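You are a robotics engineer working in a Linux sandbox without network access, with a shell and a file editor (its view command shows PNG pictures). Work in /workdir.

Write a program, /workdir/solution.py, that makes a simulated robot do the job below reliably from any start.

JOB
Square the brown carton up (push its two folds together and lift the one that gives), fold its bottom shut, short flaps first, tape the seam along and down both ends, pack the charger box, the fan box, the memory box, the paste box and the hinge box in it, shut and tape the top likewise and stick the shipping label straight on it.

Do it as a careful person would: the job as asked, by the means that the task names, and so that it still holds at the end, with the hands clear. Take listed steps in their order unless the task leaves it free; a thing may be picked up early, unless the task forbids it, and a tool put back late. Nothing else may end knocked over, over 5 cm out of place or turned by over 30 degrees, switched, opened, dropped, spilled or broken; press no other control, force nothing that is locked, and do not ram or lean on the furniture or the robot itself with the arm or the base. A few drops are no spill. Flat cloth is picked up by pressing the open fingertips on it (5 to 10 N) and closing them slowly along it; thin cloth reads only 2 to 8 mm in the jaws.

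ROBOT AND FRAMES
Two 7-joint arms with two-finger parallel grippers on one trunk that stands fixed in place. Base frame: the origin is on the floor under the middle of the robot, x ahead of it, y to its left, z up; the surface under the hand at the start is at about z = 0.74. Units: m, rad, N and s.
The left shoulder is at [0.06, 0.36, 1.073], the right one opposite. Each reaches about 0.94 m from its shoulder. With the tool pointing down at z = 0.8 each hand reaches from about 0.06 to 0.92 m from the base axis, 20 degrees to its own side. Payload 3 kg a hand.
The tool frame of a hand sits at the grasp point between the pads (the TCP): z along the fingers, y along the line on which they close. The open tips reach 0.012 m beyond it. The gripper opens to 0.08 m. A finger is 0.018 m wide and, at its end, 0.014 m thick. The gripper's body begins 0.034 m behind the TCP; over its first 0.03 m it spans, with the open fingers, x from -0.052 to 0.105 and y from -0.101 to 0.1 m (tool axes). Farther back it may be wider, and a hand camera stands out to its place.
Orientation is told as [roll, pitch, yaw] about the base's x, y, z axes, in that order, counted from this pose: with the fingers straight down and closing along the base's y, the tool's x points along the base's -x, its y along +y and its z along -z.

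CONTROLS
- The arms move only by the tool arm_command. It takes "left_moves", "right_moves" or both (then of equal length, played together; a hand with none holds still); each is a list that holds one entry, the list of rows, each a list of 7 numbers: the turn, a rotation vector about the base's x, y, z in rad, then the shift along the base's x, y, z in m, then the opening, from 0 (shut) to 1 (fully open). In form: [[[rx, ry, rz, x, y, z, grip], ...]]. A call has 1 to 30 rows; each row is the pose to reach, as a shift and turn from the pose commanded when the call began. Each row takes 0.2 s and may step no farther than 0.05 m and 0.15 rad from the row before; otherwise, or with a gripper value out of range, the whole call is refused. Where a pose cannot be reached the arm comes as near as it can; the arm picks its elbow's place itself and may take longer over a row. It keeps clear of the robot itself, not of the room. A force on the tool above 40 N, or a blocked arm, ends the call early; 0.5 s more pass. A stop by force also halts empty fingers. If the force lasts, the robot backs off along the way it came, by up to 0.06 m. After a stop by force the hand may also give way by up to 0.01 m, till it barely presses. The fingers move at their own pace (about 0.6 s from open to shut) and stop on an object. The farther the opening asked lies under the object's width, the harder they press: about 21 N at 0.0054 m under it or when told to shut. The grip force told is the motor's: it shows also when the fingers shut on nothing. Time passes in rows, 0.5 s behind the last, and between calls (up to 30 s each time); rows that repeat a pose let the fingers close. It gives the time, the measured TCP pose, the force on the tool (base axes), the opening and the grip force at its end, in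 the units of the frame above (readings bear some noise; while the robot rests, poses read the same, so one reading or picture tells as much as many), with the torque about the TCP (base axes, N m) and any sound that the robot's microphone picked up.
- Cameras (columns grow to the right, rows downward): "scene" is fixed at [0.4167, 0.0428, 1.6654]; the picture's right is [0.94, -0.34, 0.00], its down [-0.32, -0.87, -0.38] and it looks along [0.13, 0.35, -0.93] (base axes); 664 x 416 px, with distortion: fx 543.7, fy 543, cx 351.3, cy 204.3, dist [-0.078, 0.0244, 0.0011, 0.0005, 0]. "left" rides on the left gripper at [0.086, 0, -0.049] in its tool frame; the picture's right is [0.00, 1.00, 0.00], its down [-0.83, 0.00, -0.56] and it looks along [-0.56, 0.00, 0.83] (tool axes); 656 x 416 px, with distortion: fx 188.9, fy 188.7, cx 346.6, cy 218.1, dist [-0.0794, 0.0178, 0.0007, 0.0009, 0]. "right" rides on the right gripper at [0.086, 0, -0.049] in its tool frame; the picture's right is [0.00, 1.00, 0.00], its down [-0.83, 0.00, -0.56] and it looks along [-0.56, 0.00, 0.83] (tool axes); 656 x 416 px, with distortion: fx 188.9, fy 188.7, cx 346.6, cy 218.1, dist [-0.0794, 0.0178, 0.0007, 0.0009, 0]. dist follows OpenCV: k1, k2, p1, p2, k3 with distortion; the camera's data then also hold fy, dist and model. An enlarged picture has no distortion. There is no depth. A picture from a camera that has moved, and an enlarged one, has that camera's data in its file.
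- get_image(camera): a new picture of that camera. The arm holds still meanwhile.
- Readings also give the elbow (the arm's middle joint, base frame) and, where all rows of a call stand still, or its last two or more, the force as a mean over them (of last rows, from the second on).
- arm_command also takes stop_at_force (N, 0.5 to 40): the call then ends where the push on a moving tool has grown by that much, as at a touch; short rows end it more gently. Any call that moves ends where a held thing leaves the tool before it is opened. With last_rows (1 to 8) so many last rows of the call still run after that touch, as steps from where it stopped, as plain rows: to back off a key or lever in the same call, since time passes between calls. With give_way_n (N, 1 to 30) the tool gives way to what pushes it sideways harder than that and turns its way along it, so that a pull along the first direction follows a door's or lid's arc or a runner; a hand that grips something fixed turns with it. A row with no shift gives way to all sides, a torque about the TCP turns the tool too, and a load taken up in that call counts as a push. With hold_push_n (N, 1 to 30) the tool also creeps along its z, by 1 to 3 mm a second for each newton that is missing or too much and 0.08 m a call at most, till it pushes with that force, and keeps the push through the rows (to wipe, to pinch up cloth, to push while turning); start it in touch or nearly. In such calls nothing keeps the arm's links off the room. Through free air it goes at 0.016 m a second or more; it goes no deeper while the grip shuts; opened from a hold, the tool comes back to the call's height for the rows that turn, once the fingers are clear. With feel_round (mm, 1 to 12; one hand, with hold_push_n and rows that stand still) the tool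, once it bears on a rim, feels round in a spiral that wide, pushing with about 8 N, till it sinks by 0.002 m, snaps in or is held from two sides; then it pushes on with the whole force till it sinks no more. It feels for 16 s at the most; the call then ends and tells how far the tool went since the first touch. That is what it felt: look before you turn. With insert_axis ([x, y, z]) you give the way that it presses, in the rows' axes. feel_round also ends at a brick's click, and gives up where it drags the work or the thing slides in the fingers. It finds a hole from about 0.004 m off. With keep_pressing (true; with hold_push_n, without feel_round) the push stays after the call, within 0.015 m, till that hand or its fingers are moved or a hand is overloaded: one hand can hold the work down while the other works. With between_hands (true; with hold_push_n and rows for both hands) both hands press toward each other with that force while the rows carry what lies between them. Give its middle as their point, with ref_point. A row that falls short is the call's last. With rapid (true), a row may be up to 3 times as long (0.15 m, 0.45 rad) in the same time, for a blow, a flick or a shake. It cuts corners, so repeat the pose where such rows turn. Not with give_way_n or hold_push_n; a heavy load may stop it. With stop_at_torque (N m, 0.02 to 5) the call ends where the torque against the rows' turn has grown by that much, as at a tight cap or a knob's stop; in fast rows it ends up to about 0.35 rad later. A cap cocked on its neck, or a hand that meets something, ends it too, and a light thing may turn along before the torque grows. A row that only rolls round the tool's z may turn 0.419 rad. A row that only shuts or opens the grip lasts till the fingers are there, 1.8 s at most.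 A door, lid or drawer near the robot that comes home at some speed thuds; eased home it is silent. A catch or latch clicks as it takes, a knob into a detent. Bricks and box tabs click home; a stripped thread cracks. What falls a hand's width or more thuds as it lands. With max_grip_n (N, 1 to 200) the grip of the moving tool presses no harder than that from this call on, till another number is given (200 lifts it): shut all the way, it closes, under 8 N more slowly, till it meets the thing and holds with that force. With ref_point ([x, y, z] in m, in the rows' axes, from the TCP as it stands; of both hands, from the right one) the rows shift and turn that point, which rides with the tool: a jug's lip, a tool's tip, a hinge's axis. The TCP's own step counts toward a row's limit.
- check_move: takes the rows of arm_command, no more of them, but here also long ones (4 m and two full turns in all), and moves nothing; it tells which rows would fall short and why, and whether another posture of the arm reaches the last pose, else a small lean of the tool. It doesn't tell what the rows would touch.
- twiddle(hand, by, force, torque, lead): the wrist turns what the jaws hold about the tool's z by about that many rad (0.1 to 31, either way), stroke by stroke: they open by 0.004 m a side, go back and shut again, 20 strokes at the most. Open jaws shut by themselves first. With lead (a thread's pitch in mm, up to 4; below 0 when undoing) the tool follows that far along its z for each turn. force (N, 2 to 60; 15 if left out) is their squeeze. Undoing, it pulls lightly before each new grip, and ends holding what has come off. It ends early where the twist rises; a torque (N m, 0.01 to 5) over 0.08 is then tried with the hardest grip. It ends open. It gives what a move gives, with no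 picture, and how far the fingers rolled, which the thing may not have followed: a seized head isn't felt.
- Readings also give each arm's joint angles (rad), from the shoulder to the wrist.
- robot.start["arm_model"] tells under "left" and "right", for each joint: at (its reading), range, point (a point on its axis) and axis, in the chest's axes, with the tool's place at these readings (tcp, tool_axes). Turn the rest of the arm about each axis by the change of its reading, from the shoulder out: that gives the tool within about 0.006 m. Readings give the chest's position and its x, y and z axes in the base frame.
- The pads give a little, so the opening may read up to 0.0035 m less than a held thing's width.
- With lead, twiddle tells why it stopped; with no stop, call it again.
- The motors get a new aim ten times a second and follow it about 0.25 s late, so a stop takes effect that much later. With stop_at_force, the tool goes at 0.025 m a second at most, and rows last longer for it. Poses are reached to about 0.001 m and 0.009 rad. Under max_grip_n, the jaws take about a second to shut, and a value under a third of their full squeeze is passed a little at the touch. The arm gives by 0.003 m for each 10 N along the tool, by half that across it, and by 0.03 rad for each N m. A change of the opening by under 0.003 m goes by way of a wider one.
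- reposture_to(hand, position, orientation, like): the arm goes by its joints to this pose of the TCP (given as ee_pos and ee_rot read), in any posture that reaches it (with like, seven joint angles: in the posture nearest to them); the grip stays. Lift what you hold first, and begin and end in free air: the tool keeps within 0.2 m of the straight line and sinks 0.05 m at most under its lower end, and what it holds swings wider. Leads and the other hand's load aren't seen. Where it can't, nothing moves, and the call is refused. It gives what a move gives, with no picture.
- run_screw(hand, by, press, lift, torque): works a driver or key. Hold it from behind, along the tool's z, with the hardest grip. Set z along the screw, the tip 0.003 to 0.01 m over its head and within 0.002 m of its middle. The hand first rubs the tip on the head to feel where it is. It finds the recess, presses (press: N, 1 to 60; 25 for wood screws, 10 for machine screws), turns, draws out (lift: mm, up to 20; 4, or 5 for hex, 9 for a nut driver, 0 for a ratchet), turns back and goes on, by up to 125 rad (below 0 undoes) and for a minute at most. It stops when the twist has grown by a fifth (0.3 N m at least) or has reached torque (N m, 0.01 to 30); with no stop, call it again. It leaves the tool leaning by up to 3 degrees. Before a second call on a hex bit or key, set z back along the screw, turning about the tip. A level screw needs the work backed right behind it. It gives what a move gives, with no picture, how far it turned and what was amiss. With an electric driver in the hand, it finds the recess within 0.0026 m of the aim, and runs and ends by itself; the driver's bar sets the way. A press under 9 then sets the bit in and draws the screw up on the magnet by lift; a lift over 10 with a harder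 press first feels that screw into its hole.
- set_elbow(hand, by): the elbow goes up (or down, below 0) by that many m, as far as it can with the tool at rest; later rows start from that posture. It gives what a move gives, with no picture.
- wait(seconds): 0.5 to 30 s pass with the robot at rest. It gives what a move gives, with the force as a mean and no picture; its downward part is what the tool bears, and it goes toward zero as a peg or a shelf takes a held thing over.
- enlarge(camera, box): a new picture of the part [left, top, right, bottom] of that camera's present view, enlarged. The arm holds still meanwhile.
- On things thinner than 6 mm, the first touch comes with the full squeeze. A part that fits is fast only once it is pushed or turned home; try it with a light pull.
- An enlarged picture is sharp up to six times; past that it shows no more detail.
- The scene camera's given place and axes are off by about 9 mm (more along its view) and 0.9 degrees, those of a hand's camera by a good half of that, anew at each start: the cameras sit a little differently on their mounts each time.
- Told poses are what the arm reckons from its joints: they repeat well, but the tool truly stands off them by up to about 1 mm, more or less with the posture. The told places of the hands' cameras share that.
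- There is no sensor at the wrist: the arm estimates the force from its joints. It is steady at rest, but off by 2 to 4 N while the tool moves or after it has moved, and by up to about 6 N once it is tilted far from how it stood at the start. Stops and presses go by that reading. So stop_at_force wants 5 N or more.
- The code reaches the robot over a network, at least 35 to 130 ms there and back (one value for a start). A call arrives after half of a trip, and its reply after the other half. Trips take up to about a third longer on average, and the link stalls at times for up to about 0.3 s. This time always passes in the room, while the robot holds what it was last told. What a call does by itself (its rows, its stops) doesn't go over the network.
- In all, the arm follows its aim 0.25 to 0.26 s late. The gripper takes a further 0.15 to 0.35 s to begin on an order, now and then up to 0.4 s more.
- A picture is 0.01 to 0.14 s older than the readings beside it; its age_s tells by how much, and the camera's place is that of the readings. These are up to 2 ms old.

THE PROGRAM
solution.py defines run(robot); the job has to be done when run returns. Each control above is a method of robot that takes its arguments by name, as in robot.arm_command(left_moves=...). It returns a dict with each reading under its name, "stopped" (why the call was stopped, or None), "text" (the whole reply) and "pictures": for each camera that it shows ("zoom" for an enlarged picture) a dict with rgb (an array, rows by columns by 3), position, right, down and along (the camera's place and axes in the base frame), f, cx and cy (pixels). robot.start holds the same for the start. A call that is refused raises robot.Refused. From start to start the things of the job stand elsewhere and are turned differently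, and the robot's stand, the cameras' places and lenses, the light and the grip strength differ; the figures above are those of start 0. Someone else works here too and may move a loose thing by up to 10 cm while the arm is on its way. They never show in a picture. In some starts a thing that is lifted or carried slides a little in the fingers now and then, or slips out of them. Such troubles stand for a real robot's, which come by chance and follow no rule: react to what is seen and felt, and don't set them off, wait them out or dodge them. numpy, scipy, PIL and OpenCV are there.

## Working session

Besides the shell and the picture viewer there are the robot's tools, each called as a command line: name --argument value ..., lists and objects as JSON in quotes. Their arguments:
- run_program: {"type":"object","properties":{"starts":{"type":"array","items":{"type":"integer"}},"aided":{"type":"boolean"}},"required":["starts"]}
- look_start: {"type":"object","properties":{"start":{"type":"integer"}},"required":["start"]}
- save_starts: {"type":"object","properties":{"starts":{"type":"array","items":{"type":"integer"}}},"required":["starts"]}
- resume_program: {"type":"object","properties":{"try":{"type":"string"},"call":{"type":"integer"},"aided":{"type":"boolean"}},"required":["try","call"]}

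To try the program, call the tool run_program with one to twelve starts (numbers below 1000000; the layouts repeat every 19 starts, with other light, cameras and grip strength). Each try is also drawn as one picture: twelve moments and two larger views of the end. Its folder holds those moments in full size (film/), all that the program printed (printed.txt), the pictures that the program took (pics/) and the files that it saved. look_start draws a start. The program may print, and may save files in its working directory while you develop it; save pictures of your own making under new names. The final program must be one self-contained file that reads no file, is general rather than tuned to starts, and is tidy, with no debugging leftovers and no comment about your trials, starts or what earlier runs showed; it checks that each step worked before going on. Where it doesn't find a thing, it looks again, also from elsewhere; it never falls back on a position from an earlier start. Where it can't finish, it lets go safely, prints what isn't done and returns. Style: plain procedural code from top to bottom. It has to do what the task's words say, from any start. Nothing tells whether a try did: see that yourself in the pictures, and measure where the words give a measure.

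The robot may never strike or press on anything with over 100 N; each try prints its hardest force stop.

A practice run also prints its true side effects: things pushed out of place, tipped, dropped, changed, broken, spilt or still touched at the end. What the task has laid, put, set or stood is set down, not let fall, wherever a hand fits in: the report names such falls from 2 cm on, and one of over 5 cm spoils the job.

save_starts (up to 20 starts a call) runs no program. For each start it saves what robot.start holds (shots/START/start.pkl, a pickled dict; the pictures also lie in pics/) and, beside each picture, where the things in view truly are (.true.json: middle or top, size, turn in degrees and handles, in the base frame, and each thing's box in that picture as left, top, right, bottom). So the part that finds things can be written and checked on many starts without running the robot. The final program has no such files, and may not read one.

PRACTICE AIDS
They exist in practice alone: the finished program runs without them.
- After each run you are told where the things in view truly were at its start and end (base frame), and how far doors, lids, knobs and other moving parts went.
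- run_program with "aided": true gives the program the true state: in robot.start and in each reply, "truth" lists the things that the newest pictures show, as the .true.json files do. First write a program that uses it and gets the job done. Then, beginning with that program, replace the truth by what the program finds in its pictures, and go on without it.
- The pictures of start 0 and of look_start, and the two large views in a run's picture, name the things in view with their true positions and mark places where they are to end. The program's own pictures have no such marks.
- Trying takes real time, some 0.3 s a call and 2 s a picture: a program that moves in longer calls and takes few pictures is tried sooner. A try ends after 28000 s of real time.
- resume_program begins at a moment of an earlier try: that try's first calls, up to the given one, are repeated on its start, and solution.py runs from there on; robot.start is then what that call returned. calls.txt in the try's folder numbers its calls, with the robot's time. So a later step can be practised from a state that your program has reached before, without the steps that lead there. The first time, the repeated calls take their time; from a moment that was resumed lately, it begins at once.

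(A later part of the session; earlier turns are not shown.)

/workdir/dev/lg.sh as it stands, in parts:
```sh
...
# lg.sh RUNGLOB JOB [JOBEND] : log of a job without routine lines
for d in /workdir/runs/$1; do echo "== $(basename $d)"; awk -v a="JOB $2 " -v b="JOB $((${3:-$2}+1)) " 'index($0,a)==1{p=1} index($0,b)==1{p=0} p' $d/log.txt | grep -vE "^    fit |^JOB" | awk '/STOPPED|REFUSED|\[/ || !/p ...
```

resume_program --try "059_start50" --call 434 --aided true

```text
start 50: the program ran to its end; ended at 1252 s after 114 calls; force stops 0; side effects: none; picture: runs/061_start50/film.png
truly, at the start (base frame, m): brown carton middle [0.43, 0.241, 0.742], turned -92.0 degrees; charger box middle [0.645, 0.482, 0.755], turned -15.0 degrees; brown carton inside top [0.39, 0.243, 0.818], turned -92.0 degrees; fan box middle [0.632, 0.368, 0.751], turned -165.0 degrees; memory box middle [0.61, 0.126, 0.749], turned 101.0 degrees; paste box middle [0.637, 0.253, 0.752], turned 35.0 degrees; hinge box middle [0.709, 0.04, 0.752], turned 34.0 degrees; shipping label middle [0.426, 0.458, 0.815], turned -84.0 degrees; red tape gun middle [0.502, -0.111, 0.769], turned 10.0 degrees; brown carton back top flap middle [0.508, 0.088, 0.751], turned to 0.0 degrees (shut 90.0, open 0.0); label feeder middle [0.452, 0.461, 0.777], turned -84.0 degrees; brown carton back wall middle [0.424, 0.091, 0.751], turned to 178.0 degrees (shut 90.0, open 0.0); brown carton front top flap middle [0.513, 0.238, 0.742], turned to 0.0 degrees (shut 90.0, open 0.0); brown carton right bottom flap middle [0.343, 0.059, 0.744], turned to -0.0 degrees (shut 90.0, open 0.0); brown carton back bottom flap middle [0.34, 0.095, 0.751], turned to 0.0 degrees (shut 90.0, open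 0.0); brown carton left top flap middle [0.511, 0.273, 0.748], turned to 0.0 degrees (shut 90.0, open 0.0)
truly, at the end (base frame, m): brown carton middle [0.467, 0.21, 0.787], turned 12.0 degrees; shipping label middle [0.426, 0.458, 0.815], turned -84.0 degrees; brown carton back top flap middle [0.49, 0.096, 0.833], turned to 90.3 degrees (shut 90.0, open 0.0); brown carton left top flap middle [0.41, 0.119, 0.829], turned to 90.0 degrees (shut 90.0, open 0.0); brown carton front top flap middle [0.474, 0.172, 0.833], turned to 90.3 degrees (shut 90.0, open 0.0); brown carton back wall middle [0.498, 0.059, 0.787], turned to 90.1 degrees (shut 90.0, open 0.0); label feeder middle [0.452, 0.461, 0.777], turned -84.0 degrees; brown carton right top flap middle [0.554, 0.149, 0.829], turned to 90.0 degrees (shut 90.0, open 0.0); red tape gun middle [0.505, -0.11, 0.769], turned 9.0 degrees; brown carton left wall middle [0.373, 0.112, 0.787], turned to 89.9 degrees (shut 90.0, open 0.0)
truly, parts that move: brown carton back top flap turns from 90 (shut) to 0 (open) degrees: 0 at the start, 0 to 90.3 on the way, 90.3 at the end; brown carton back wall turns from 90 (shut) to 0 (open) degrees: 178 at the start, 90.1 to 178 on the way, 90.1 at the end; brown carton front top flap turns from 90 (shut) to 0 (open) degrees: 0 at the start, 0 to 90.3 on the way, 90.3 at the end; brown carton right bottom flap turns from 90 (shut) to 0 (open) degrees: -0 at the start, -0 to 89.7 on the way, 89.7 at the end; brown carton back bottom flap turns from 90 (shut) to 0 (open) degrees: 0 at the start, 0 to 90 on the way, 90 at the end; brown carton left top flap turns from 90 (shut) to 0 (open) degrees: 0 at the start, 0 to 90 on the way, 90 at the end; brown carton left wall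 turns from 90 (shut) to 0 (open) degrees: 89.9 at the start, 89.9 to 89.9 on the way, 89.9 at the end; brown carton right top flap turns from 90 (shut) to 0 (open) degrees: 88.8 at the start, 88.8 to 90 on the way, 90 at the end
```

```bash
cd /workdir; grep -v " rp prepare.*look\|fit \|let_go\|run_tape\|stick_on\|mv prepare" runs/061_start50/log.txt | sed 's/prepare:[0-9]*<//' | cut -c1-150 | sed -n 1,22p
```

```text
#435 t986 wait _patch:2 |l e(-2,-336,-163) F(-1,1,1) o0.0 |r e(-75,-387,208) F(-1,0,-0) o79.6
JOB 11 tape_shut ('top',) at call 440
    locate True gun (0.5106,-0.2042,-1.7,87.8,-5.8) ERR(-0,-2) -1.7  (cpu 25.0)
    roomiest tip_gun:13 0.3 right 0
#461 t1051 rp park:1<tip_gun:16 l q(-0.0,-0.2,-0.0,1.3,-0.0,2.0,-1.6) dq0.04
#463 t1056 rp tip_gun:17<return_gun:6 r q(0.4,-0.1,-0.1,2.2,-0.0,1.0,0.3) dq0.07
#465 t1064 mv tip_gun:18 |r e(1,0,0) F(1,1,-1) o51.6
#466 t1072 mv tip_gun:18 |r e(-0,0,0) F(-2,2,0) o79.6
#467 t1073 mv tip_gun:18 |r e(0,-0,0) F(-2,2,-2) o79.6
    locate True gun (0.5129,-0.1405,5.8,-3.2,-0.4) ERR(-0,-1) -0.2  (cpu 18.2)
    roomiest return_gun:12 0.3 right 0
#488 t1121 rp park:1<return_gun:15 l q(-0.0,-0.2,-0.0,1.3,-0.0,2.0,-1.6) dq0.04
#490 t1126 rp take_gun:3<return_gun:16 r q(0.4,-0.3,0.1,2.6,-0.3,0.6,0.6) dq0.01
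#492 t1129 mv take_gun:4 |r e(-0,0,1) F(-1,-1,-0) o47.6
#494 t1130 mv take_gun:6 |r e(0,-1,-0) F(-2,1,0) o47.6
#495 t1132 mv take_gun:7 |r e(-0,-0,1) F(-1,1,2) o47.6
#496 t1134 mv take_gun:8 |r e(-0,1,1) F(-2,3,4) o22.1
#497 t1135 mv take_gun:13 |r e(-0,-1,-1) F(-2,0,-4) o21.8
#498 t1138 mv take_gun:13 |r e(-0,0,-0) F(-0,2,-5) o21.8
#500 t1142 mv lay_gun:6 |r e(-0,-0,0) F(-2,1,-3) o21.8
#501 t1146 mv lay_gun:7 |r e(1,0,15) F(-0,1,-4) o21.8 STOPPED stopped in row 21 (right hand): the force on the tool changed by as much as was asked; t
#502 t1148 mv lay_gun:9 |r e(-1,-0,-2) F(-0,1,0) o47.8
```

```bash
cd /workdir; cp -r dev/sol /tmp/sol_062; python3 dev/build.py
```

```text
1852 lines
```

run_program --starts '[81,69,52,53,54,55,56,58,60,61,64]' --aided true

```text
start 81: the program ran to its end; ended at 1245 s after 572 calls; force stops 1, the hardest at 40 N; side effects: none; picture: runs/062_start81/film.png
truly, at the start (base frame, m): brown carton middle [0.365, 0.233, 0.742], turned -77.0 degrees; charger box middle [0.582, 0.419, 0.755], turned 109.0 degrees; brown carton inside top [0.326, 0.224, 0.818], turned -77.0 degrees; fan box middle [0.623, 0.301, 0.751], turned 170.0 degrees; memory box middle [0.551, 0.234, 0.749], turned -85.0 degrees; paste box middle [0.651, 0.159, 0.752], turned 90.0 degrees; hinge box middle [0.64, 0.059, 0.752], turned 50.0 degrees; shipping label middle [0.411, 0.455, 0.815], turned -92.0 degrees; label feeder middle [0.437, 0.454, 0.777], turned -92.0 degrees; brown carton back top flap middle [0.479, 0.105, 0.751], turned to 0.0 degrees (shut 90.0, open 0.0); brown carton right top flap middle [0.483, 0.07, 0.744], turned to -0.0 degrees (shut 90.0, open 0.0); brown carton back wall middle [0.398, 0.086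, 0.751], turned to 178.0 degrees (shut 90.0, open 0.0); brown carton right wall middle [0.405, 0.052, 0.744], turned to 2.0 degrees (shut 90.0, open 0.0); brown carton left top flap middle [0.435, 0.284, 0.748], turned to 0.0 degrees (shut 90.0, open 0.0); red tape gun middle [0.452, -0.111, 0.769], turned 10.0 degrees; brown carton left wall middle [0.357, 0.267, 0.748], turned to 2.0 degrees (shut 90.0, open 0.0)
truly, at the end (base frame, m): brown carton middle [0.423, 0.205, 0.787], turned 17.0 degrees; shipping label middle [0.435, 0.168, 0.835], turned -73.0 degrees; brown carton left top flap middle [0.376, 0.11, 0.829], turned to 90.0 degrees (shut 90.0, open 0.0); brown carton back top flap middle [0.459, 0.095, 0.833], turned to 90.3 degrees (shut 90.0, open 0.0); brown carton front top flap middle [0.434, 0.168, 0.833], turned to 90.3 degrees (shut 90.0, open 0.0); brown carton back wall middle [0.47, 0.058, 0.787], turned to 90.6 degrees (shut 90.0, open 0.0); label feeder middle [0.437, 0.454, 0.777], turned -92.0 degrees; brown carton left wall middle [0.34, 0.098, 0.787], turned to 89.4 degrees (shut 90.0, open 0.0); red tape gun middle [0.451, -0.108, 0.769], turned 10.0 degrees; brown carton right top flap middle [0.517, 0.153, 0.829], turned to 90.0 degrees (shut 90.0, open 0.0); brown carton right wall middle [0.553, 0.164, 0.787], turned to 89.4 degrees (shut 90.0, open 0.0)
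truly, parts that move: brown carton back top flap turns from 90 (shut) to 0 (open) degrees: 0 at the start, -80.8 to 90.3 on the way, 90.3 at the end; brown carton right top flap turns from 90 (shut) to 0 (open) degrees: -0 at the start, -90.5 to 146.3 on the way, 90 at the end; brown carton back wall turns from 90 (shut) to 0 (open) degrees: 178 at the start, 45 to 178 on the way, 90.6 at the end; brown carton right wall turns from 90 (shut) to 0 (open) degrees: 2 at the start, 2 to 135 on the way, 89.4 at the end; brown carton left top flap turns from 90 (shut) to 0 (open) degrees: 0 at the start, -89.8 to 138.9 on the way, 90 at the end; brown carton left wall turns from 90 (shut) to 0 (open) degrees: 2 at the start, 2 to 135 on the way, 89.4 at the end; brown carton front top flap turns from 90 (shut) to 0 (open) degrees: 0 at the start, -80.8 to 90.3 on the way, 90.3 at the end; brown carton left bottom flap turns from 90 (shut) to 0 (open) degrees: 0 at the start, 0 to 148.3 on the way, 89.7 at the end
Trouble in taping the bottom: stopped in row 8 (right hand): the held thing left the tool; the commanded pose is now the measured one.
Trouble in packing the memory box: stopped in row 17 (left hand): the force on the tool passed its limit at 40 N (the readings are from after the stop); the commanded pose is now the measured one.
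Trouble in packing the memory box: stopped (left hand): the held thing left the tool; the commanded pose is now the measured one.
Trouble in packing the charger box: stopped in row 7 (left hand): the held thing left the tool; the commanded pose is now the measured one.
Trouble in packing the charger box: stopped in row 7 (left hand): the held thing left the tool; the commanded pose is now the measured one.
The carton is packed, taped and labelled.

start 69: the program ran to its end; ended at 931 s after 412 calls; force stops 0; side effects: none; picture: runs/062_start69/film.png
truly, at the start (base frame, m): charger box middle [0.645, 0.483, 0.755], turned -15.0 degrees; brown carton inside top [0.39, 0.243, 0.818], turned -92.0 degrees; fan box middle [0.631, 0.369, 0.751], turned -165.0 degrees; memory box middle [0.61, 0.126, 0.749], turned 101.0 degrees; paste box middle [0.637, 0.254, 0.752], turned 35.0 degrees; hinge box middle [0.709, 0.04, 0.752], turned 34.0 degrees; shipping label middle [0.426, 0.458, 0.815], turned -84.0 degrees; brown carton back wall middle [0.424, 0.092, 0.751], turned to 178.0 degrees (shut 90.0, open 0.0); label feeder middle [0.452, 0.461, 0.777], turned -84.0 degrees; brown carton right wall middle [0.423, 0.056, 0.744], turned to 2.0 degrees (shut 90.0, open 0.0); brown carton back bottom flap middle [0.34, 0.095, 0.751], turned to 0.0 degrees (shut 90.0, open 0.0); brown carton right bottom flap middle [0.343, 0.059, 0.744], turned to -0.0 degrees (shut 90.0, open 0.0); brown carton back top flap middle [0.508, 0.088, 0.751], turned to 0.0 degrees (shut 90.0, open 0.0); brown carton right top flap middle [0.502, 0.053, 0.744], turned to -0.0 degrees (shut 90.0, open 0.0); red tape gun middle [0.502, -0.111, 0.769], turned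 10.0 degrees; brown carton left bottom flap middle [0.351, 0.279, 0.748], turned to 0.0 degrees (shut 90.0, open 0.0)
truly, at the end (base frame, m): brown carton middle [0.472, 0.223, 0.787], turned 11.0 degrees; shipping label middle [0.481, 0.183, 0.835], turned -78.0 degrees; brown carton back top flap middle [0.496, 0.11, 0.833], turned to 90.3 degrees (shut 90.0, open 0.0); brown carton left top flap middle [0.416, 0.133, 0.829], turned to 90.0 degrees (shut 90.0, open 0.0); brown carton front top flap middle [0.48, 0.185, 0.833], turned to 90.3 degrees (shut 90.0, open 0.0); brown carton back wall middle [0.503, 0.072, 0.787], turned to 90.3 degrees (shut 90.0, open 0.0); label feeder middle [0.452, 0.461, 0.777], turned -84.0 degrees; brown carton right top flap middle [0.56, 0.162, 0.829], turned to 90.0 degrees (shut 90.0, open 0.0); red tape gun middle [0.503, -0.109, 0.769], turned 10.0 degrees; brown carton left wall middle [0.378, 0.125, 0.787], turned to 89.7 degrees (shut 90.0, open 0.0); brown carton right wall middle [0.597, 0.169, 0.787], turned to 89.7 degrees (shut 90.0, open 0.0)
truly, parts that move: brown carton back wall turns from 90 (shut) to 0 (open) degrees: 178 at the start, 45 to 178 on the way, 90.3 at the end; brown carton right wall turns from 90 (shut) to 0 (open) degrees: 2 at the start, 2 to 135 on the way, 89.7 at the end; brown carton back bottom flap turns from 90 (shut) to 0 (open) degrees: 0 at the start, -0.4 to 90.4 on the way, 90 at the end; brown carton right bottom flap turns from 90 (shut) to 0 (open) degrees: -0 at the start, -0 to 143.3 on the way, 89.7 at the end; brown carton back top flap turns from 90 (shut) to 0 (open) degrees: 0 at the start, -80.6 to 90.3 on the way, 90.3 at the end; brown carton right top flap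 turns from 90 (shut) to 0 (open) degrees: -0 at the start, -89.9 to 146.5 on the way, 90 at the end; brown carton left bottom flap turns from 90 (shut) to 0 (open) degrees: 0 at the start, 0 to 151.8 on the way, 89.7 at the end; brown carton left wall turns from 90 (shut) to 0 (open) degrees: 2 at the start, 2 to 135.1 on the way, 89.7 at the end
Trouble in packing the paste box: the jaws do not close on the paste box.
The carton is packed, taped and labelled.

start 52: the program ran to its end; ended at 952 s after 429 calls; force stops 0; side effects: none; picture: runs/062_start52/film.png
truly, at the start (base frame, m): charger box middle [0.713, 0.407, 0.755], turned -103.0 degrees; brown carton inside top [0.473, 0.265, 0.818], turned -90.0 degrees; fan box middle [0.735, 0.283, 0.751], turned 148.0 degrees; memory box middle [0.698, 0.185, 0.749], turned -89.0 degrees; paste box middle [0.698, 0.1, 0.752], turned -2.0 degrees; hinge box middle [0.715, 0.028, 0.752], turned 21.0 degrees; shipping label middle [0.523, 0.49, 0.815], turned -90.0 degrees; brown carton left bottom flap middle [0.433, 0.3, 0.748], turned to 0.0 degrees (shut 90.0, open 0.0); label feeder middle [0.549, 0.49, 0.777], turned -90.0 degrees; red tape gun middle [0.552, -0.111, 0.769], turned 10.0 degrees; brown carton front bottom flap middle [0.429, 0.265, 0.742], turned to 0.0 degrees (shut 90.0, open 0.0); brown carton left wall middle [0.513, 0.3, 0.748], turned to 2.0 degrees (shut 90.0, open 0.0); brown carton right top flap middle [0.593, 0.08, 0.744], turned to -0.0 degrees (shut 90.0, open 0.0); brown carton back top flap middle [0.597, 0.115, 0.751], turned to 0.0 degrees (shut 90.0, open 0.0); brown carton left top flap middle [0.593, 0.3, 0.748], turned to 0.0 degrees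 (shut 90.0, open 0.0); brown carton right wall middle [0.513, 0.08, 0.744], turned to 2.0 degrees (shut 90.0, open 0.0)
truly, at the end (base frame, m): brown carton middle [0.473, 0.204, 0.787], turned 12.0 degrees; shipping label middle [0.482, 0.166, 0.835], turned -78.0 degrees; brown carton back top flap middle [0.498, 0.091, 0.833], turned to 90.2 degrees (shut 90.0, open 0.0); brown carton front top flap middle [0.481, 0.166, 0.833], turned to 90.3 degrees (shut 90.0, open 0.0); brown carton left top flap middle [0.417, 0.113, 0.829], turned to 90.0 degrees (shut 90.0, open 0.0); brown carton back wall middle [0.506, 0.053, 0.787], turned to 90.3 degrees (shut 90.0, open 0.0); brown carton right top flap middle [0.561, 0.144, 0.829], turned to 90.0 degrees (shut 90.0, open 0.0); red tape gun middle [0.553, -0.107, 0.769], turned 9.0 degrees; label feeder middle [0.549, 0.49, 0.777], turned -90.0 degrees; brown carton left wall middle [0.38, 0.105, 0.787], turned to 89.7 degrees (shut 90.0, open 0.0); brown carton right wall middle [0.599, 0.152, 0.787], turned to 89.7 degrees (shut 90.0, open 0.0)
truly, parts that move: brown carton left bottom flap turns from 90 (shut) to 0 (open) degrees: 0 at the start, 0 to 152.8 on the way, 89.7 at the end; brown carton front bottom flap turns from 90 (shut) to 0 (open) degrees: 0 at the start, -0.3 to 90.3 on the way, 90 at the end; brown carton left wall turns from 90 (shut) to 0 (open) degrees: 2 at the start, 2 to 135 on the way, 89.7 at the end; brown carton right top flap turns from 90 (shut) to 0 (open) degrees: -0 at the start, -89.6 to 146.3 on the way, 90 at the end; brown carton back top flap turns from 90 (shut) to 0 (open) degrees: 0 at the start, -80.7 to 90.3 on the way, 90.2 at the end; brown carton left top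 flap turns from 90 (shut) to 0 (open) degrees: 0 at the start, -89.9 to 138.9 on the way, 90 at the end; brown carton right wall turns from 90 (shut) to 0 (open) degrees: 2 at the start, 2 to 101 on the way, 89.7 at the end; brown carton front top flap turns from 90 (shut) to 0 (open) degrees: 0 at the start, -80.8 to 90.3 on the way, 90.3 at the end
Trouble in packing the memory box: the fingers meet something at the memory box.
The carton is packed, taped and labelled.

start 53: the program ran to its end; ended at 952 s after 441 calls; force stops 0; side effects: none; picture: runs/062_start53/film.png
truly, at the start (base frame, m): brown carton middle [0.516, 0.147, 0.742], turned -112.0 degrees; charger box middle [0.734, 0.405, 0.755], turned 30.0 degrees; brown carton inside top [0.479, 0.162, 0.818], turned -112.0 degrees; fan box middle [0.739, 0.249, 0.751], turned 142.0 degrees; memory box middle [0.719, 0.146, 0.749], turned 80.0 degrees; paste box middle [0.737, 0.062, 0.752], turned -5.0 degrees; hinge box middle [0.643, 0.0, 0.752], turned 90.0 degrees; shipping label middle [0.53, 0.406, 0.815], turned -84.0 degrees; red tape gun middle [0.552, -0.161, 0.769], turned 10.0 degrees; brown carton back top flap middle [0.537, -0.023, 0.751], turned to 0.0 degrees (shut 90.0, open 0.0); label feeder middle [0.556, 0.409, 0.777], turned -84.0 degrees; red plug middle [0.578, -0.311, 0.745], turned -90.0 degrees; brown carton back wall middle [0.46, 0.008, 0.751], turned to 178.0 degrees (shut 90.0, open 0.0); brown carton front top flap middle [0.594, 0.116, 0.742], turned to 0.0 degrees (shut 90.0, open 0.0); brown carton left top flap middle [0.603, 0.15, 0.748], turned to 0.0 degrees (shut 90.0, open 0.0); red plug middle [0.578, -0.373, 0.745], turned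 -90.0 degrees
truly, at the end (base frame, m): brown carton middle [0.477, 0.18, 0.787], turned 12.0 degrees; shipping label middle [0.487, 0.14, 0.835], turned -79.0 degrees; brown carton front top flap middle [0.484, 0.143, 0.833], turned to 90.3 degrees (shut 90.0, open 0.0); brown carton back top flap middle [0.501, 0.067, 0.833], turned to 90.3 degrees (shut 90.0, open 0.0); brown carton right top flap middle [0.565, 0.12, 0.829], turned to 90.0 degrees (shut 90.0, open 0.0); brown carton left top flap middle [0.42, 0.09, 0.829], turned to 90.0 degrees (shut 90.0, open 0.0); brown carton back wall middle [0.509, 0.03, 0.787], turned to 90.4 degrees (shut 90.0, open 0.0); red tape gun middle [0.553, -0.161, 0.769], turned 10.0 degrees; label feeder middle [0.556, 0.409, 0.777], turned -84.0 degrees; brown carton right wall middle [0.602, 0.128, 0.787], turned to 89.6 degrees (shut 90.0, open 0.0); brown carton left wall middle [0.383, 0.083, 0.787], turned to 89.6 degrees (shut 90.0, open 0.0)
truly, parts that move: brown carton back top flap turns from 90 (shut) to 0 (open) degrees: 0 at the start, -80.8 to 90.3 on the way, 90.3 at the end; brown carton back wall turns from 90 (shut) to 0 (open) degrees: 178 at the start, 45 to 178 on the way, 90.4 at the end; brown carton front top flap turns from 90 (shut) to 0 (open) degrees: 0 at the start, -80.9 to 90.3 on the way, 90.3 at the end; brown carton left top flap turns from 90 (shut) to 0 (open) degrees: 0 at the start, -89.9 to 139 on the way, 90 at the end; brown carton left bottom flap turns from 90 (shut) to 0 (open) degrees: 0 at the start, 0 to 143.4 on the way, 89.7 at the end; brown carton back bottom flap turns from 90 (shut) to 0 (open) degrees: 0 at the start, -0.5 to 90.4 on the way, 90 at the end; brown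 carton left wall turns from 90 (shut) to 0 (open) degrees: 2 at the start, 2 to 135 on the way, 89.6 at the end; brown carton front bottom flap turns from 90 (shut) to 0 (open) degrees: 0 at the start, -0.2 to 90.3 on the way, 90 at the end
Trouble in packing the fan box: the jaws do not close on the fan box.
Trouble in packing the hinge box: stopped (right hand): the held thing left the tool; the commanded pose is now the measured one.
The carton is packed, taped and labelled.

start 54: the program ran to its end; ended at 889 s after 390 calls; force stops 0; side effects: none; picture: runs/062_start54/film.png
truly, at the start (base frame, m): brown carton middle [0.463, 0.265, 0.742], turned -90.0 degrees; charger box middle [0.657, 0.416, 0.755], turned -121.0 degrees; brown carton inside top [0.423, 0.265, 0.818], turned -90.0 degrees; fan box middle [0.648, 0.285, 0.751], turned -88.0 degrees; memory box middle [0.633, 0.174, 0.749], turned -121.0 degrees; paste box middle [0.648, 0.1, 0.752], turned -2.0 degrees; hinge box middle [0.648, 0.035, 0.752], turned 0.0 degrees; shipping label middle [0.473, 0.49, 0.815], turned -90.0 degrees; label feeder middle [0.499, 0.49, 0.777], turned -90.0 degrees; brown carton back wall middle [0.463, 0.115, 0.751], turned to 178.0 degrees (shut 90.0, open 0.0); brown carton back top flap middle [0.547, 0.115, 0.751], turned to 0.0 degrees (shut 90.0, open 0.0); red tape gun middle [0.502, -0.111, 0.769], turned 10.0 degrees; brown carton back bottom flap middle [0.379, 0.115, 0.751], turned to 0.0 degrees (shut 90.0, open 0.0); brown carton left wall middle [0.463, 0.3, 0.748], turned to 2.0 degrees (shut 90.0, open 0.0); brown carton left bottom flap middle [0.383, 0.3, 0.748], turned to 0.0 degrees (shut 90.0, open 0.0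); brown carton left top flap middle [0.543, 0.3, 0.748], turned to 0.0 degrees (shut 90.0, open 0.0)
truly, at the end (base frame, m): brown carton middle [0.458, 0.213, 0.787], turned 12.0 degrees; shipping label middle [0.468, 0.177, 0.835], turned -78.0 degrees; brown carton back top flap middle [0.484, 0.101, 0.833], turned to 90.3 degrees (shut 90.0, open 0.0); brown carton left top flap middle [0.403, 0.123, 0.829], turned to 90.0 degrees (shut 90.0, open 0.0); brown carton front top flap middle [0.466, 0.176, 0.833], turned to 90.3 degrees (shut 90.0, open 0.0); brown carton back wall middle [0.492, 0.063, 0.787], turned to 90.5 degrees (shut 90.0, open 0.0); brown carton right top flap middle [0.547, 0.154, 0.829], turned to 90.0 degrees (shut 90.0, open 0.0); red tape gun middle [0.502, -0.108, 0.769], turned 9.0 degrees; brown carton left wall middle [0.366, 0.114, 0.787], turned to 89.5 degrees (shut 90.0, open 0.0); label feeder middle [0.499, 0.49, 0.777], turned -90.0 degrees
truly, parts that move: brown carton back wall turns from 90 (shut) to 0 (open) degrees: 178 at the start, 45 to 178 on the way, 90.5 at the end; brown carton back top flap turns from 90 (shut) to 0 (open) degrees: 0 at the start, -80.6 to 90.3 on the way, 90.3 at the end; brown carton back bottom flap turns from 90 (shut) to 0 (open) degrees: 0 at the start, -0.5 to 90.3 on the way, 90 at the end; brown carton left wall turns from 90 (shut) to 0 (open) degrees: 2 at the start, 2 to 135 on the way, 89.5 at the end; brown carton left bottom flap turns from 90 (shut) to 0 (open) degrees: 0 at the start, 0 to 146.9 on the way, 89.7 at the end; brown carton left top flap turns from 90 (shut) to 0 (open) degrees: 0 at the start, -90.4 to 139 on the way, 90 at the end; brown carton front bottom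 flap turns from 90 (shut) to 0 (open) degrees: 0 at the start, -0.1 to 90.3 on the way, 90 at the end; brown carton front top flap turns from 90 (shut) to 0 (open) degrees: 0 at the start, -81.1 to 90.3 on the way, 90.3 at the end
The carton is packed, taped and labelled.

start 55: the program ran to its end; ended at 963 s after 410 calls; force stops 0; side effects: none; picture: runs/062_start55/film.png
truly, at the start (base frame, m): charger box middle [0.768, 0.398, 0.755], turned 93.0 degrees; brown carton inside top [0.588, 0.218, 0.818], turned -87.0 degrees; fan box middle [0.803, 0.243, 0.751], turned -81.0 degrees; memory box middle [0.815, 0.129, 0.749], turned 178.0 degrees; paste box middle [0.813, 0.059, 0.752], turned -15.0 degrees; hinge box middle [0.827, -0.003, 0.752], turned 1.0 degrees; shipping label middle [0.596, 0.428, 0.815], turned -90.0 degrees; red tape gun middle [0.652, -0.161, 0.769], turned 10.0 degrees; brown carton right wall middle [0.635, 0.034, 0.744], turned to 2.0 degrees (shut 90.0, open 0.0); brown carton left bottom flap middle [0.546, 0.251, 0.748], turned to 0.0 degrees (shut 90.0, open 0.0); brown carton right bottom flap middle [0.555, 0.031, 0.744], turned to -0.0 degrees (shut 90.0, open 0.0); brown carton back wall middle [0.634, 0.07, 0.751], turned to 178.0 degrees (shut 90.0, open 0.0); red plug middle [0.678, -0.311, 0.745], turned -90.0 degrees; brown carton front bottom flap middle [0.543, 0.216, 0.742], turned to 0.0 degrees (shut 90.0, open 0.0); brown carton back top flap middle [0.717, 0.073, 0.751], turned to 0.0 degrees (shut 90.0, open 0.0); brown carton back bottom flap middle [0.55, 0.066, 0.751], turned to 0.0 degrees (shut 90.0, open 0.0)
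truly, at the end (base frame, m): brown carton middle [0.54, 0.147, 0.787], turned 13.0 degrees; shipping label middle [0.551, 0.11, 0.835], turned -77.0 degrees; brown carton back top flap middle [0.568, 0.034, 0.833], turned to 90.3 degrees (shut 90.0, open 0.0); brown carton front top flap middle [0.549, 0.109, 0.833], turned to 90.3 degrees (shut 90.0, open 0.0); brown carton left top flap middle [0.486, 0.056, 0.829], turned to 90.0 degrees (shut 90.0, open 0.0); brown carton back wall middle [0.576, -0.003, 0.787], turned to 90.6 degrees (shut 90.0, open 0.0); brown carton right top flap middle [0.63, 0.088, 0.829], turned to 90.0 degrees (shut 90.0, open 0.0); red tape gun middle [0.653, -0.159, 0.769], turned 10.0 degrees; label feeder middle [0.622, 0.428, 0.777], turned -90.0 degrees; brown carton left wall middle [0.449, 0.046, 0.787], turned to 89.4 degrees (shut 90.0, open 0.0); brown carton right wall middle [0.667, 0.097, 0.787], turned to 89.4 degrees (shut 90.0, open 0.0)
truly, parts that move: brown carton right wall turns from 90 (shut) to 0 (open) degrees: 2 at the start, 2 to 101.1 on the way, 89.4 at the end; brown carton left bottom flap turns from 90 (shut) to 0 (open) degrees: 0 at the start, 0 to 144.9 on the way, 89.7 at the end; brown carton right bottom flap turns from 90 (shut) to 0 (open) degrees: -0 at the start, -0 to 148.3 on the way, 89.7 at the end; brown carton back wall turns from 90 (shut) to 0 (open) degrees: 178 at the start, 45 to 178 on the way, 90.6 at the end; brown carton front bottom flap turns from 90 (shut) to 0 (open) degrees: 0 at the start, -0.7 to 90.3 on the way, 90 at the end; brown carton back top flap turns from 90 (shut) to 0 (open) degrees: 0 at the start, -80.9 to 90.3 on the way, 90.3 at the end; brown carton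 back bottom flap turns from 90 (shut) to 0 (open) degrees: 0 at the start, -0.5 to 90.3 on the way, 90 at the end; brown carton left wall turns from 90 (shut) to 0 (open) degrees: 2 at the start, 2 to 135 on the way, 89.4 at the end
The carton is packed, taped and labelled.

start 56: the program ran to its end; ended at 883 s after 392 calls; force stops 0; side effects: none; picture: runs/062_start56/film.png
truly, at the start (base frame, m): brown carton middle [0.476, 0.174, 0.742], turned -90.0 degrees; charger box middle [0.766, 0.393, 0.755], turned -170.0 degrees; brown carton inside top [0.437, 0.174, 0.818], turned -90.0 degrees; fan box middle [0.645, 0.364, 0.751], turned -16.0 degrees; memory box middle [0.758, 0.194, 0.749], turned -109.0 degrees; paste box middle [0.666, 0.109, 0.752], turned 22.0 degrees; hinge box middle [0.751, -0.029, 0.752], turned 10.0 degrees; shipping label middle [0.508, 0.45, 0.815], turned -88.0 degrees; brown carton back top flap middle [0.56, 0.023, 0.751], turned to 0.0 degrees (shut 90.0, open 0.0); brown carton right top flap middle [0.556, -0.012, 0.744], turned to -0.0 degrees (shut 90.0, open 0.0); brown carton back wall middle [0.476, 0.024, 0.751], turned to 178.0 degrees (shut 90.0, open 0.0); brown carton right wall middle [0.476, -0.012, 0.744], turned to 2.0 degrees (shut 90.0, open 0.0); red tape gun middle [0.552, -0.161, 0.769], turned 10.0 degrees; brown carton back bottom flap middle [0.392, 0.024, 0.751], turned to 0.0 degrees (shut 90.0, open 0.0); brown carton right bottom flap middle [0.396, -0.011, 0.744], turned to -0.0 degrees (shut 90.0, open 0.0); brown carton front top flap middle [0.56, 0.173, 0.742], turned to 0.0 degrees (shut 90.0, open 0.0)
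truly, at the end (base frame, m): brown carton middle [0.48, 0.179, 0.787], turned 12.0 degrees; shipping label middle [0.49, 0.14, 0.835], turned -78.0 degrees; brown carton front top flap middle [0.489, 0.141, 0.833], turned to 90.3 degrees (shut 90.0, open 0.0); brown carton back top flap middle [0.506, 0.066, 0.833], turned to 90.3 degrees (shut 90.0, open 0.0); brown carton right top flap middle [0.569, 0.119, 0.829], turned to 90.0 degrees (shut 90.0, open 0.0); brown carton left top flap middle [0.425, 0.088, 0.829], turned to 90.0 degrees (shut 90.0, open 0.0); brown carton back wall middle [0.514, 0.029, 0.787], turned to 90.6 degrees (shut 90.0, open 0.0); red tape gun middle [0.552, -0.159, 0.769], turned 10.0 degrees; label feeder middle [0.534, 0.451, 0.777], turned -88.0 degrees; brown carton right wall middle [0.607, 0.127, 0.787], turned to 89.4 degrees (shut 90.0, open 0.0); brown carton left wall middle [0.388, 0.08, 0.787], turned to 89.4 degrees (shut 90.0, open 0.0)
truly, parts that move: brown carton back top flap turns from 90 (shut) to 0 (open) degrees: 0 at the start, -80.6 to 90.3 on the way, 90.3 at the end; brown carton right top flap turns from 90 (shut) to 0 (open) degrees: -0 at the start, -89.8 to 146.4 on the way, 90 at the end; brown carton back wall turns from 90 (shut) to 0 (open) degrees: 178 at the start, 45 to 178 on the way, 90.6 at the end; brown carton right wall turns from 90 (shut) to 0 (open) degrees: 2 at the start, 2 to 135 on the way, 89.4 at the end; brown carton back bottom flap turns from 90 (shut) to 0 (open) degrees: 0 at the start, -0.4 to 90.4 on the way, 90 at the end; brown carton right bottom flap turns from 90 (shut) to 0 (open) degrees: -0 at the start, -0 to 144.4 on the way, 89.7 at the end; brown carton front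 top flap turns from 90 (shut) to 0 (open) degrees: 0 at the start, -80.9 to 90.3 on the way, 90.3 at the end; brown carton left bottom flap turns from 90 (shut) to 0 (open) degrees: 0 at the start, 0 to 149.6 on the way, 89.7 at the end
The carton is packed, taped and labelled.

start 58: the program ran to its end; ended at 912 s after 411 calls; force stops 1, the hardest at 49 N; side effects: none; picture: runs/062_start58/film.png
truly, at the start (base frame, m): brown carton middle [0.513, 0.215, 0.742], turned -90.0 degrees; charger box middle [0.722, 0.395, 0.755], turned 29.0 degrees; brown carton inside top [0.473, 0.215, 0.818], turned -90.0 degrees; fan box middle [0.698, 0.235, 0.751], turned -88.0 degrees; memory box middle [0.698, 0.135, 0.749], turned -89.0 degrees; paste box middle [0.659, 0.029, 0.752], turned -92.0 degrees; hinge box middle [0.731, -0.008, 0.752], turned -15.0 degrees; shipping label middle [0.523, 0.44, 0.815], turned -90.0 degrees; label feeder middle [0.549, 0.44, 0.777], turned -90.0 degrees; brown carton back wall middle [0.513, 0.065, 0.751], turned to 178.0 degrees (shut 90.0, open 0.0); brown carton right wall middle [0.513, 0.03, 0.744], turned to 2.0 degrees (shut 90.0, open 0.0); brown carton back top flap middle [0.597, 0.065, 0.751], turned to 0.0 degrees (shut 90.0, open 0.0); brown carton right top flap middle [0.593, 0.03, 0.744], turned to -0.0 degrees (shut 90.0, open 0.0); brown carton back bottom flap middle [0.429, 0.065, 0.751], turned to 0.0 degrees (shut 90.0, open 0.0); brown carton right bottom flap middle [0.433, 0.03, 0.744], turned to -0.0 degrees (shut 90.0, open 0.0); red tape gun middle [0.552, -0.161, 0.769], turned 10.0 degrees
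truly, at the end (base frame, m): brown carton middle [0.472, 0.196, 0.787], turned 12.0 degrees; shipping label middle [0.482, 0.156, 0.836], turned -79.0 degrees; brown carton front top flap middle [0.48, 0.158, 0.833], turned to 90.3 degrees (shut 90.0, open 0.0); brown carton back top flap middle [0.497, 0.083, 0.833], turned to 90.2 degrees (shut 90.0, open 0.0); brown carton right top flap middle [0.561, 0.135, 0.829], turned to 90.0 degrees (shut 90.0, open 0.0); brown carton left top flap middle [0.416, 0.106, 0.829], turned to 90.0 degrees (shut 90.0, open 0.0); brown carton back wall middle [0.505, 0.045, 0.787], turned to 90.5 degrees (shut 90.0, open 0.0); red tape gun middle [0.551, -0.161, 0.769], turned 10.0 degrees; label feeder middle [0.549, 0.44, 0.777], turned -90.0 degrees; brown carton left wall middle [0.379, 0.098, 0.787], turned to 89.5 degrees (shut 90.0, open 0.0)
truly, parts that move: brown carton back wall turns from 90 (shut) to 0 (open) degrees: 178 at the start, 45 to 178 on the way, 90.5 at the end; brown carton right wall turns from 90 (shut) to 0 (open) degrees: 2 at the start, 2 to 135 on the way, 89.5 at the end; brown carton back top flap turns from 90 (shut) to 0 (open) degrees: 0 at the start, -80.6 to 90.3 on the way, 90.2 at the end; brown carton right top flap turns from 90 (shut) to 0 (open) degrees: -0 at the start, -90.4 to 146.4 on the way, 90 at the end; brown carton back bottom flap turns from 90 (shut) to 0 (open) degrees: 0 at the start, 0 to 90.3 on the way, 90 at the end; brown carton right bottom flap turns from 90 (shut) to 0 (open) degrees: -0 at the start, -0 to 144.9 on the way, 89.7 at the end; brown carton left wall turns from 90 (shut) to 0 (open) degrees: 2 at the start, 2 to 135 on the way, 89.5 at the end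; brown carton left bottom flap turns from 90 (shut) to 0 (open) degrees: 0 at the start, 0 to 148.9 on the way, 89.7 at the end
Trouble in sticking the label on: stopped (left hand): the force on the tool passed its limit at 49 N (the readings are from after the stop); the commanded pose is now the measured one.
The carton is packed, taped and labelled.

start 60: the program ran to its end; ended at 923 s after 397 calls; force stops 0; side effects: none; picture: runs/062_start60/film.png
truly, at the start (base frame, m): charger box middle [0.721, 0.431, 0.755], turned 147.0 degrees; brown carton inside top [0.519, 0.196, 0.818], turned -99.0 degrees; fan box middle [0.741, 0.264, 0.751], turned -81.0 degrees; memory box middle [0.741, 0.159, 0.749], turned 110.0 degrees; paste box middle [0.749, 0.046, 0.752], turned 50.0 degrees; hinge box middle [0.87, -0.048, 0.752], turned -116.0 degrees; shipping label middle [0.527, 0.425, 0.815], turned -103.0 degrees; label feeder middle [0.552, 0.419, 0.777], turned -103.0 degrees; brown carton left bottom flap middle [0.485, 0.237, 0.748], turned to 0.0 degrees (shut 90.0, open 0.0); brown carton front bottom flap middle [0.476, 0.203, 0.742], turned to 0.0 degrees (shut 90.0, open 0.0); brown carton left wall middle [0.564, 0.224, 0.748], turned to 2.0 degrees (shut 90.0, open 0.0); brown carton back wall middle [0.535, 0.041, 0.751], turned to 178.0 degrees (shut 90.0, open 0.0); brown carton back top flap middle [0.617, 0.028, 0.751], turned to 0.0 degrees (shut 90.0, open 0.0); brown carton right wall middle [0.529, 0.007, 0.744], turned to 2.0 degrees (shut 90.0, open 0.0); brown carton right top flap middle [0.608, -0.006, 0.744], turned to -0.0 degrees (shut 90.0, open 0.0); red tape gun middle [0.602, -0.161, 0.769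], turned 10.0 degrees
truly, at the end (base frame, m): brown carton middle [0.526, 0.138, 0.787], turned 12.0 degrees; shipping label middle [0.535, 0.102, 0.835], turned -78.0 degrees; brown carton back top flap middle [0.55, 0.026, 0.833], turned to 90.2 degrees (shut 90.0, open 0.0); brown carton left top flap middle [0.47, 0.048, 0.829], turned to 90.0 degrees (shut 90.0, open 0.0); brown carton front top flap middle [0.534, 0.101, 0.833], turned to 90.3 degrees (shut 90.0, open 0.0); brown carton back wall middle [0.558, -0.012, 0.787], turned to 90.2 degrees (shut 90.0, open 0.0); brown carton right top flap middle [0.614, 0.079, 0.829], turned to 90.0 degrees (shut 90.0, open 0.0); red tape gun middle [0.603, -0.158, 0.769], turned 10.0 degrees; label feeder middle [0.552, 0.419, 0.777], turned -103.0 degrees; brown carton left wall middle [0.432, 0.04, 0.787], turned to 89.8 degrees (shut 90.0, open 0.0)
truly, parts that move: brown carton left bottom flap turns from 90 (shut) to 0 (open) degrees: 0 at the start, 0 to 144.5 on the way, 89.7 at the end; brown carton front bottom flap turns from 90 (shut) to 0 (open) degrees: 0 at the start, -0.4 to 90.3 on the way, 90 at the end; brown carton left wall turns from 90 (shut) to 0 (open) degrees: 2 at the start, 2 to 135 on the way, 89.8 at the end; brown carton back wall turns from 90 (shut) to 0 (open) degrees: 178 at the start, 45 to 178 on the way, 90.2 at the end; brown carton back top flap turns from 90 (shut) to 0 (open) degrees: 0 at the start, -81.4 to 90.3 on the way, 90.2 at the end; brown carton right wall turns from 90 (shut) to 0 (open) degrees: 2 at the start, 2 to 135 on the way, 89.9 at the end; brown carton right top flap turns from 90 (shut) to 0 (open) degrees: -0 at the start, -89.8 to 146.3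 on the way, 90 at the end; brown carton left top flap turns from 90 (shut) to 0 (open) degrees: 0 at the start, -90.3 to 138.9 on the way, 90 at the end
The carton is packed, taped and labelled.

start 61: the program ran to its end; ended at 957 s after 424 calls; force stops 1, the hardest at 40 N; side effects: none; picture: runs/062_start61/film.png
truly, at the start (base frame, m): charger box middle [0.719, 0.427, 0.755], turned -117.0 degrees; brown carton inside top [0.523, 0.215, 0.818], turned -90.0 degrees; fan box middle [0.748, 0.235, 0.751], turned -88.0 degrees; memory box middle [0.798, 0.144, 0.749], turned 82.0 degrees; paste box middle [0.777, 0.043, 0.752], turned -27.0 degrees; hinge box middle [0.733, 0.304, 0.752], turned 160.0 degrees; shipping label middle [0.573, 0.44, 0.815], turned -90.0 degrees; label feeder middle [0.599, 0.44, 0.777], turned -90.0 degrees; brown carton left bottom flap middle [0.483, 0.25, 0.748], turned to 0.0 degrees (shut 90.0, open 0.0); brown carton back bottom flap middle [0.479, 0.065, 0.751], turned to 0.0 degrees (shut 90.0, open 0.0); brown carton back wall middle [0.563, 0.065, 0.751], turned to 178.0 degrees (shut 90.0, open 0.0); brown carton front bottom flap middle [0.479, 0.215, 0.742], turned to 0.0 degrees (shut 90.0, open 0.0); red tape gun middle [0.602, -0.161, 0.769], turned 10.0 degrees; brown carton left wall middle [0.563, 0.25, 0.748], turned to 2.0 degrees (shut 90.0, open 0.0); brown carton back top flap middle [0.647, 0.065, 0.751], turned to 0.0 degrees (shut 90.0, open 0.0); brown carton left top flap middle [0.643, 0.25, 0.748], turned to 0.0 degrees (shut 90.0, open 0.0)
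truly, at the end (base frame, m): brown carton middle [0.533, 0.159, 0.787], turned 12.0 degrees; shipping label middle [0.543, 0.121, 0.835], turned -78.0 degrees; brown carton back top flap middle [0.56, 0.047, 0.833], turned to 90.3 degrees (shut 90.0, open 0.0); brown carton left top flap middle [0.479, 0.069, 0.829], turned to 90.0 degrees (shut 90.0, open 0.0); brown carton front top flap middle [0.541, 0.122, 0.833], turned to 90.3 degrees (shut 90.0, open 0.0); brown carton back wall middle [0.568, 0.01, 0.787], turned to 90.8 degrees (shut 90.0, open 0.0); brown carton right top flap middle [0.623, 0.1, 0.829], turned to 90.0 degrees (shut 90.0, open 0.0); red tape gun middle [0.604, -0.158, 0.769], turned 10.0 degrees; label feeder middle [0.599, 0.44, 0.777], turned -90.0 degrees; brown carton left wall middle [0.441, 0.061, 0.787], turned to 89.2 degrees (shut 90.0, open 0.0); brown carton right wall middle [0.66, 0.108, 0.787], turned to 89.2 degrees (shut 90.0, open 0.0)
truly, parts that move: brown carton left bottom flap turns from 90 (shut) to 0 (open) degrees: 0 at the start, 0 to 146.9 on the way, 89.7 at the end; brown carton back bottom flap turns from 90 (shut) to 0 (open) degrees: 0 at the start, -0.5 to 90.3 on the way, 90 at the end; brown carton back wall turns from 90 (shut) to 0 (open) degrees: 178 at the start, 45 to 178 on the way, 90.8 at the end; brown carton front bottom flap turns from 90 (shut) to 0 (open) degrees: 0 at the start, 0 to 90.3 on the way, 90 at the end; brown carton left wall turns from 90 (shut) to 0 (open) degrees: 2 at the start, 2 to 135 on the way, 89.2 at the end; brown carton back top flap turns from 90 (shut) to 0 (open) degrees: 0 at the start, -81.3 to 90.3 on the way, 90.3 at the end; brown carton left top flap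 turns from 90 (shut) to 0 (open) degrees: 0 at the start, -90.6 to 138.9 on the way, 90 at the end; brown carton front top flap turns from 90 (shut) to 0 (open) degrees: 0 at the start, -81.4 to 90.3 on the way, 90.3 at the end
Trouble in packing the charger box: stopped in row 16 (left hand): the force on the tool passed its limit at 40 N (the readings are from after the stop); the commanded pose is now the measured one.
The carton is packed, taped and labelled.

start 64: the program ran to its end; ended at 944 s after 401 calls; force stops 0; side effects: none; picture: runs/062_start64/film.png
truly, at the start (base frame, m): brown carton middle [0.536, 0.172, 0.742], turned -77.0 degrees; charger box middle [0.628, 0.445, 0.755], turned -50.0 degrees; brown carton inside top [0.497, 0.164, 0.818], turned -77.0 degrees; fan box middle [0.752, 0.233, 0.751], turned -162.0 degrees; memory box middle [0.698, 0.135, 0.749], turned -89.0 degrees; paste box middle [0.765, 0.103, 0.752], turned 90.0 degrees; hinge box middle [0.766, 0.0, 0.752], turned 84.0 degrees; shipping label middle [0.416, 0.42, 0.815], turned -100.0 degrees; brown carton back top flap middle [0.65, 0.044, 0.751], turned to 0.0 degrees (shut 90.0, open 0.0); red tape gun middle [0.552, -0.161, 0.769], turned 10.0 degrees; brown carton back wall middle [0.569, 0.026, 0.751], turned to 178.0 degrees (shut 90.0, open 0.0); label feeder middle [0.442, 0.415, 0.777], turned -100.0 degrees; brown carton right bottom flap middle [0.498, -0.026, 0.744], turned to -0.0 degrees (shut 90.0, open 0.0); brown carton back bottom flap middle [0.487, 0.008, 0.751], turned to 0.0 degrees (shut 90.0, open 0.0); brown carton front top flap middle [0.618, 0.19, 0.742], turned to 0.0 degrees (shut 90.0, open 0.0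); brown carton left wall middle [0.528, 0.207, 0.748], turned to 2.0 degrees (shut 90.0, open 0.0)
truly, at the end (base frame, m): brown carton middle [0.479, 0.191, 0.787], turned 12.0 degrees; shipping label middle [0.487, 0.152, 0.835], turned -78.0 degrees; brown carton front top flap middle [0.487, 0.154, 0.833], turned to 90.3 degrees (shut 90.0, open 0.0); brown carton back top flap middle [0.505, 0.078, 0.833], turned to 90.3 degrees (shut 90.0, open 0.0); brown carton right top flap middle [0.568, 0.131, 0.829], turned to 90.0 degrees (shut 90.0, open 0.0); brown carton left top flap middle [0.424, 0.101, 0.829], turned to 90.0 degrees (shut 90.0, open 0.0); brown carton back wall middle [0.513, 0.041, 0.787], turned to 90.5 degrees (shut 90.0, open 0.0); label feeder middle [0.442, 0.415, 0.777], turned -100.0 degrees; red tape gun middle [0.552, -0.161, 0.769], turned 10.0 degrees; brown carton left wall middle [0.387, 0.092, 0.787], turned to 89.5 degrees (shut 90.0, open 0.0)
truly, parts that move: brown carton back top flap turns from 90 (shut) to 0 (open) degrees: 0 at the start, -81 to 90.3 on the way, 90.3 at the end; brown carton back wall turns from 90 (shut) to 0 (open) degrees: 178 at the start, 45 to 178 on the way, 90.5 at the end; brown carton right bottom flap turns from 90 (shut) to 0 (open) degrees: -0 at the start, -0 to 147.4 on the way, 89.7 at the end; brown carton back bottom flap turns from 90 (shut) to 0 (open) degrees: 0 at the start, -0.3 to 90.3 on the way, 90 at the end; brown carton front top flap turns from 90 (shut) to 0 (open) degrees: 0 at the start, -80.7 to 90.3 on the way, 90.3 at the end; brown carton left wall turns from 90 (shut) to 0 (open) degrees: 2 at the start, 2 to 135 on the way, 89.5 at the end; brown carton left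 bottom flap turns from 90 (shut) to 0 (open) degrees: 0 at the start, 0 to 145.4 on the way, 89.7 at the end; brown carton left top flap turns from 90 (shut) to 0 (open) degrees: 0 at the start, -90.5 to 136.7 on the way, 90 at the end
The carton is packed, taped and labelled.
```

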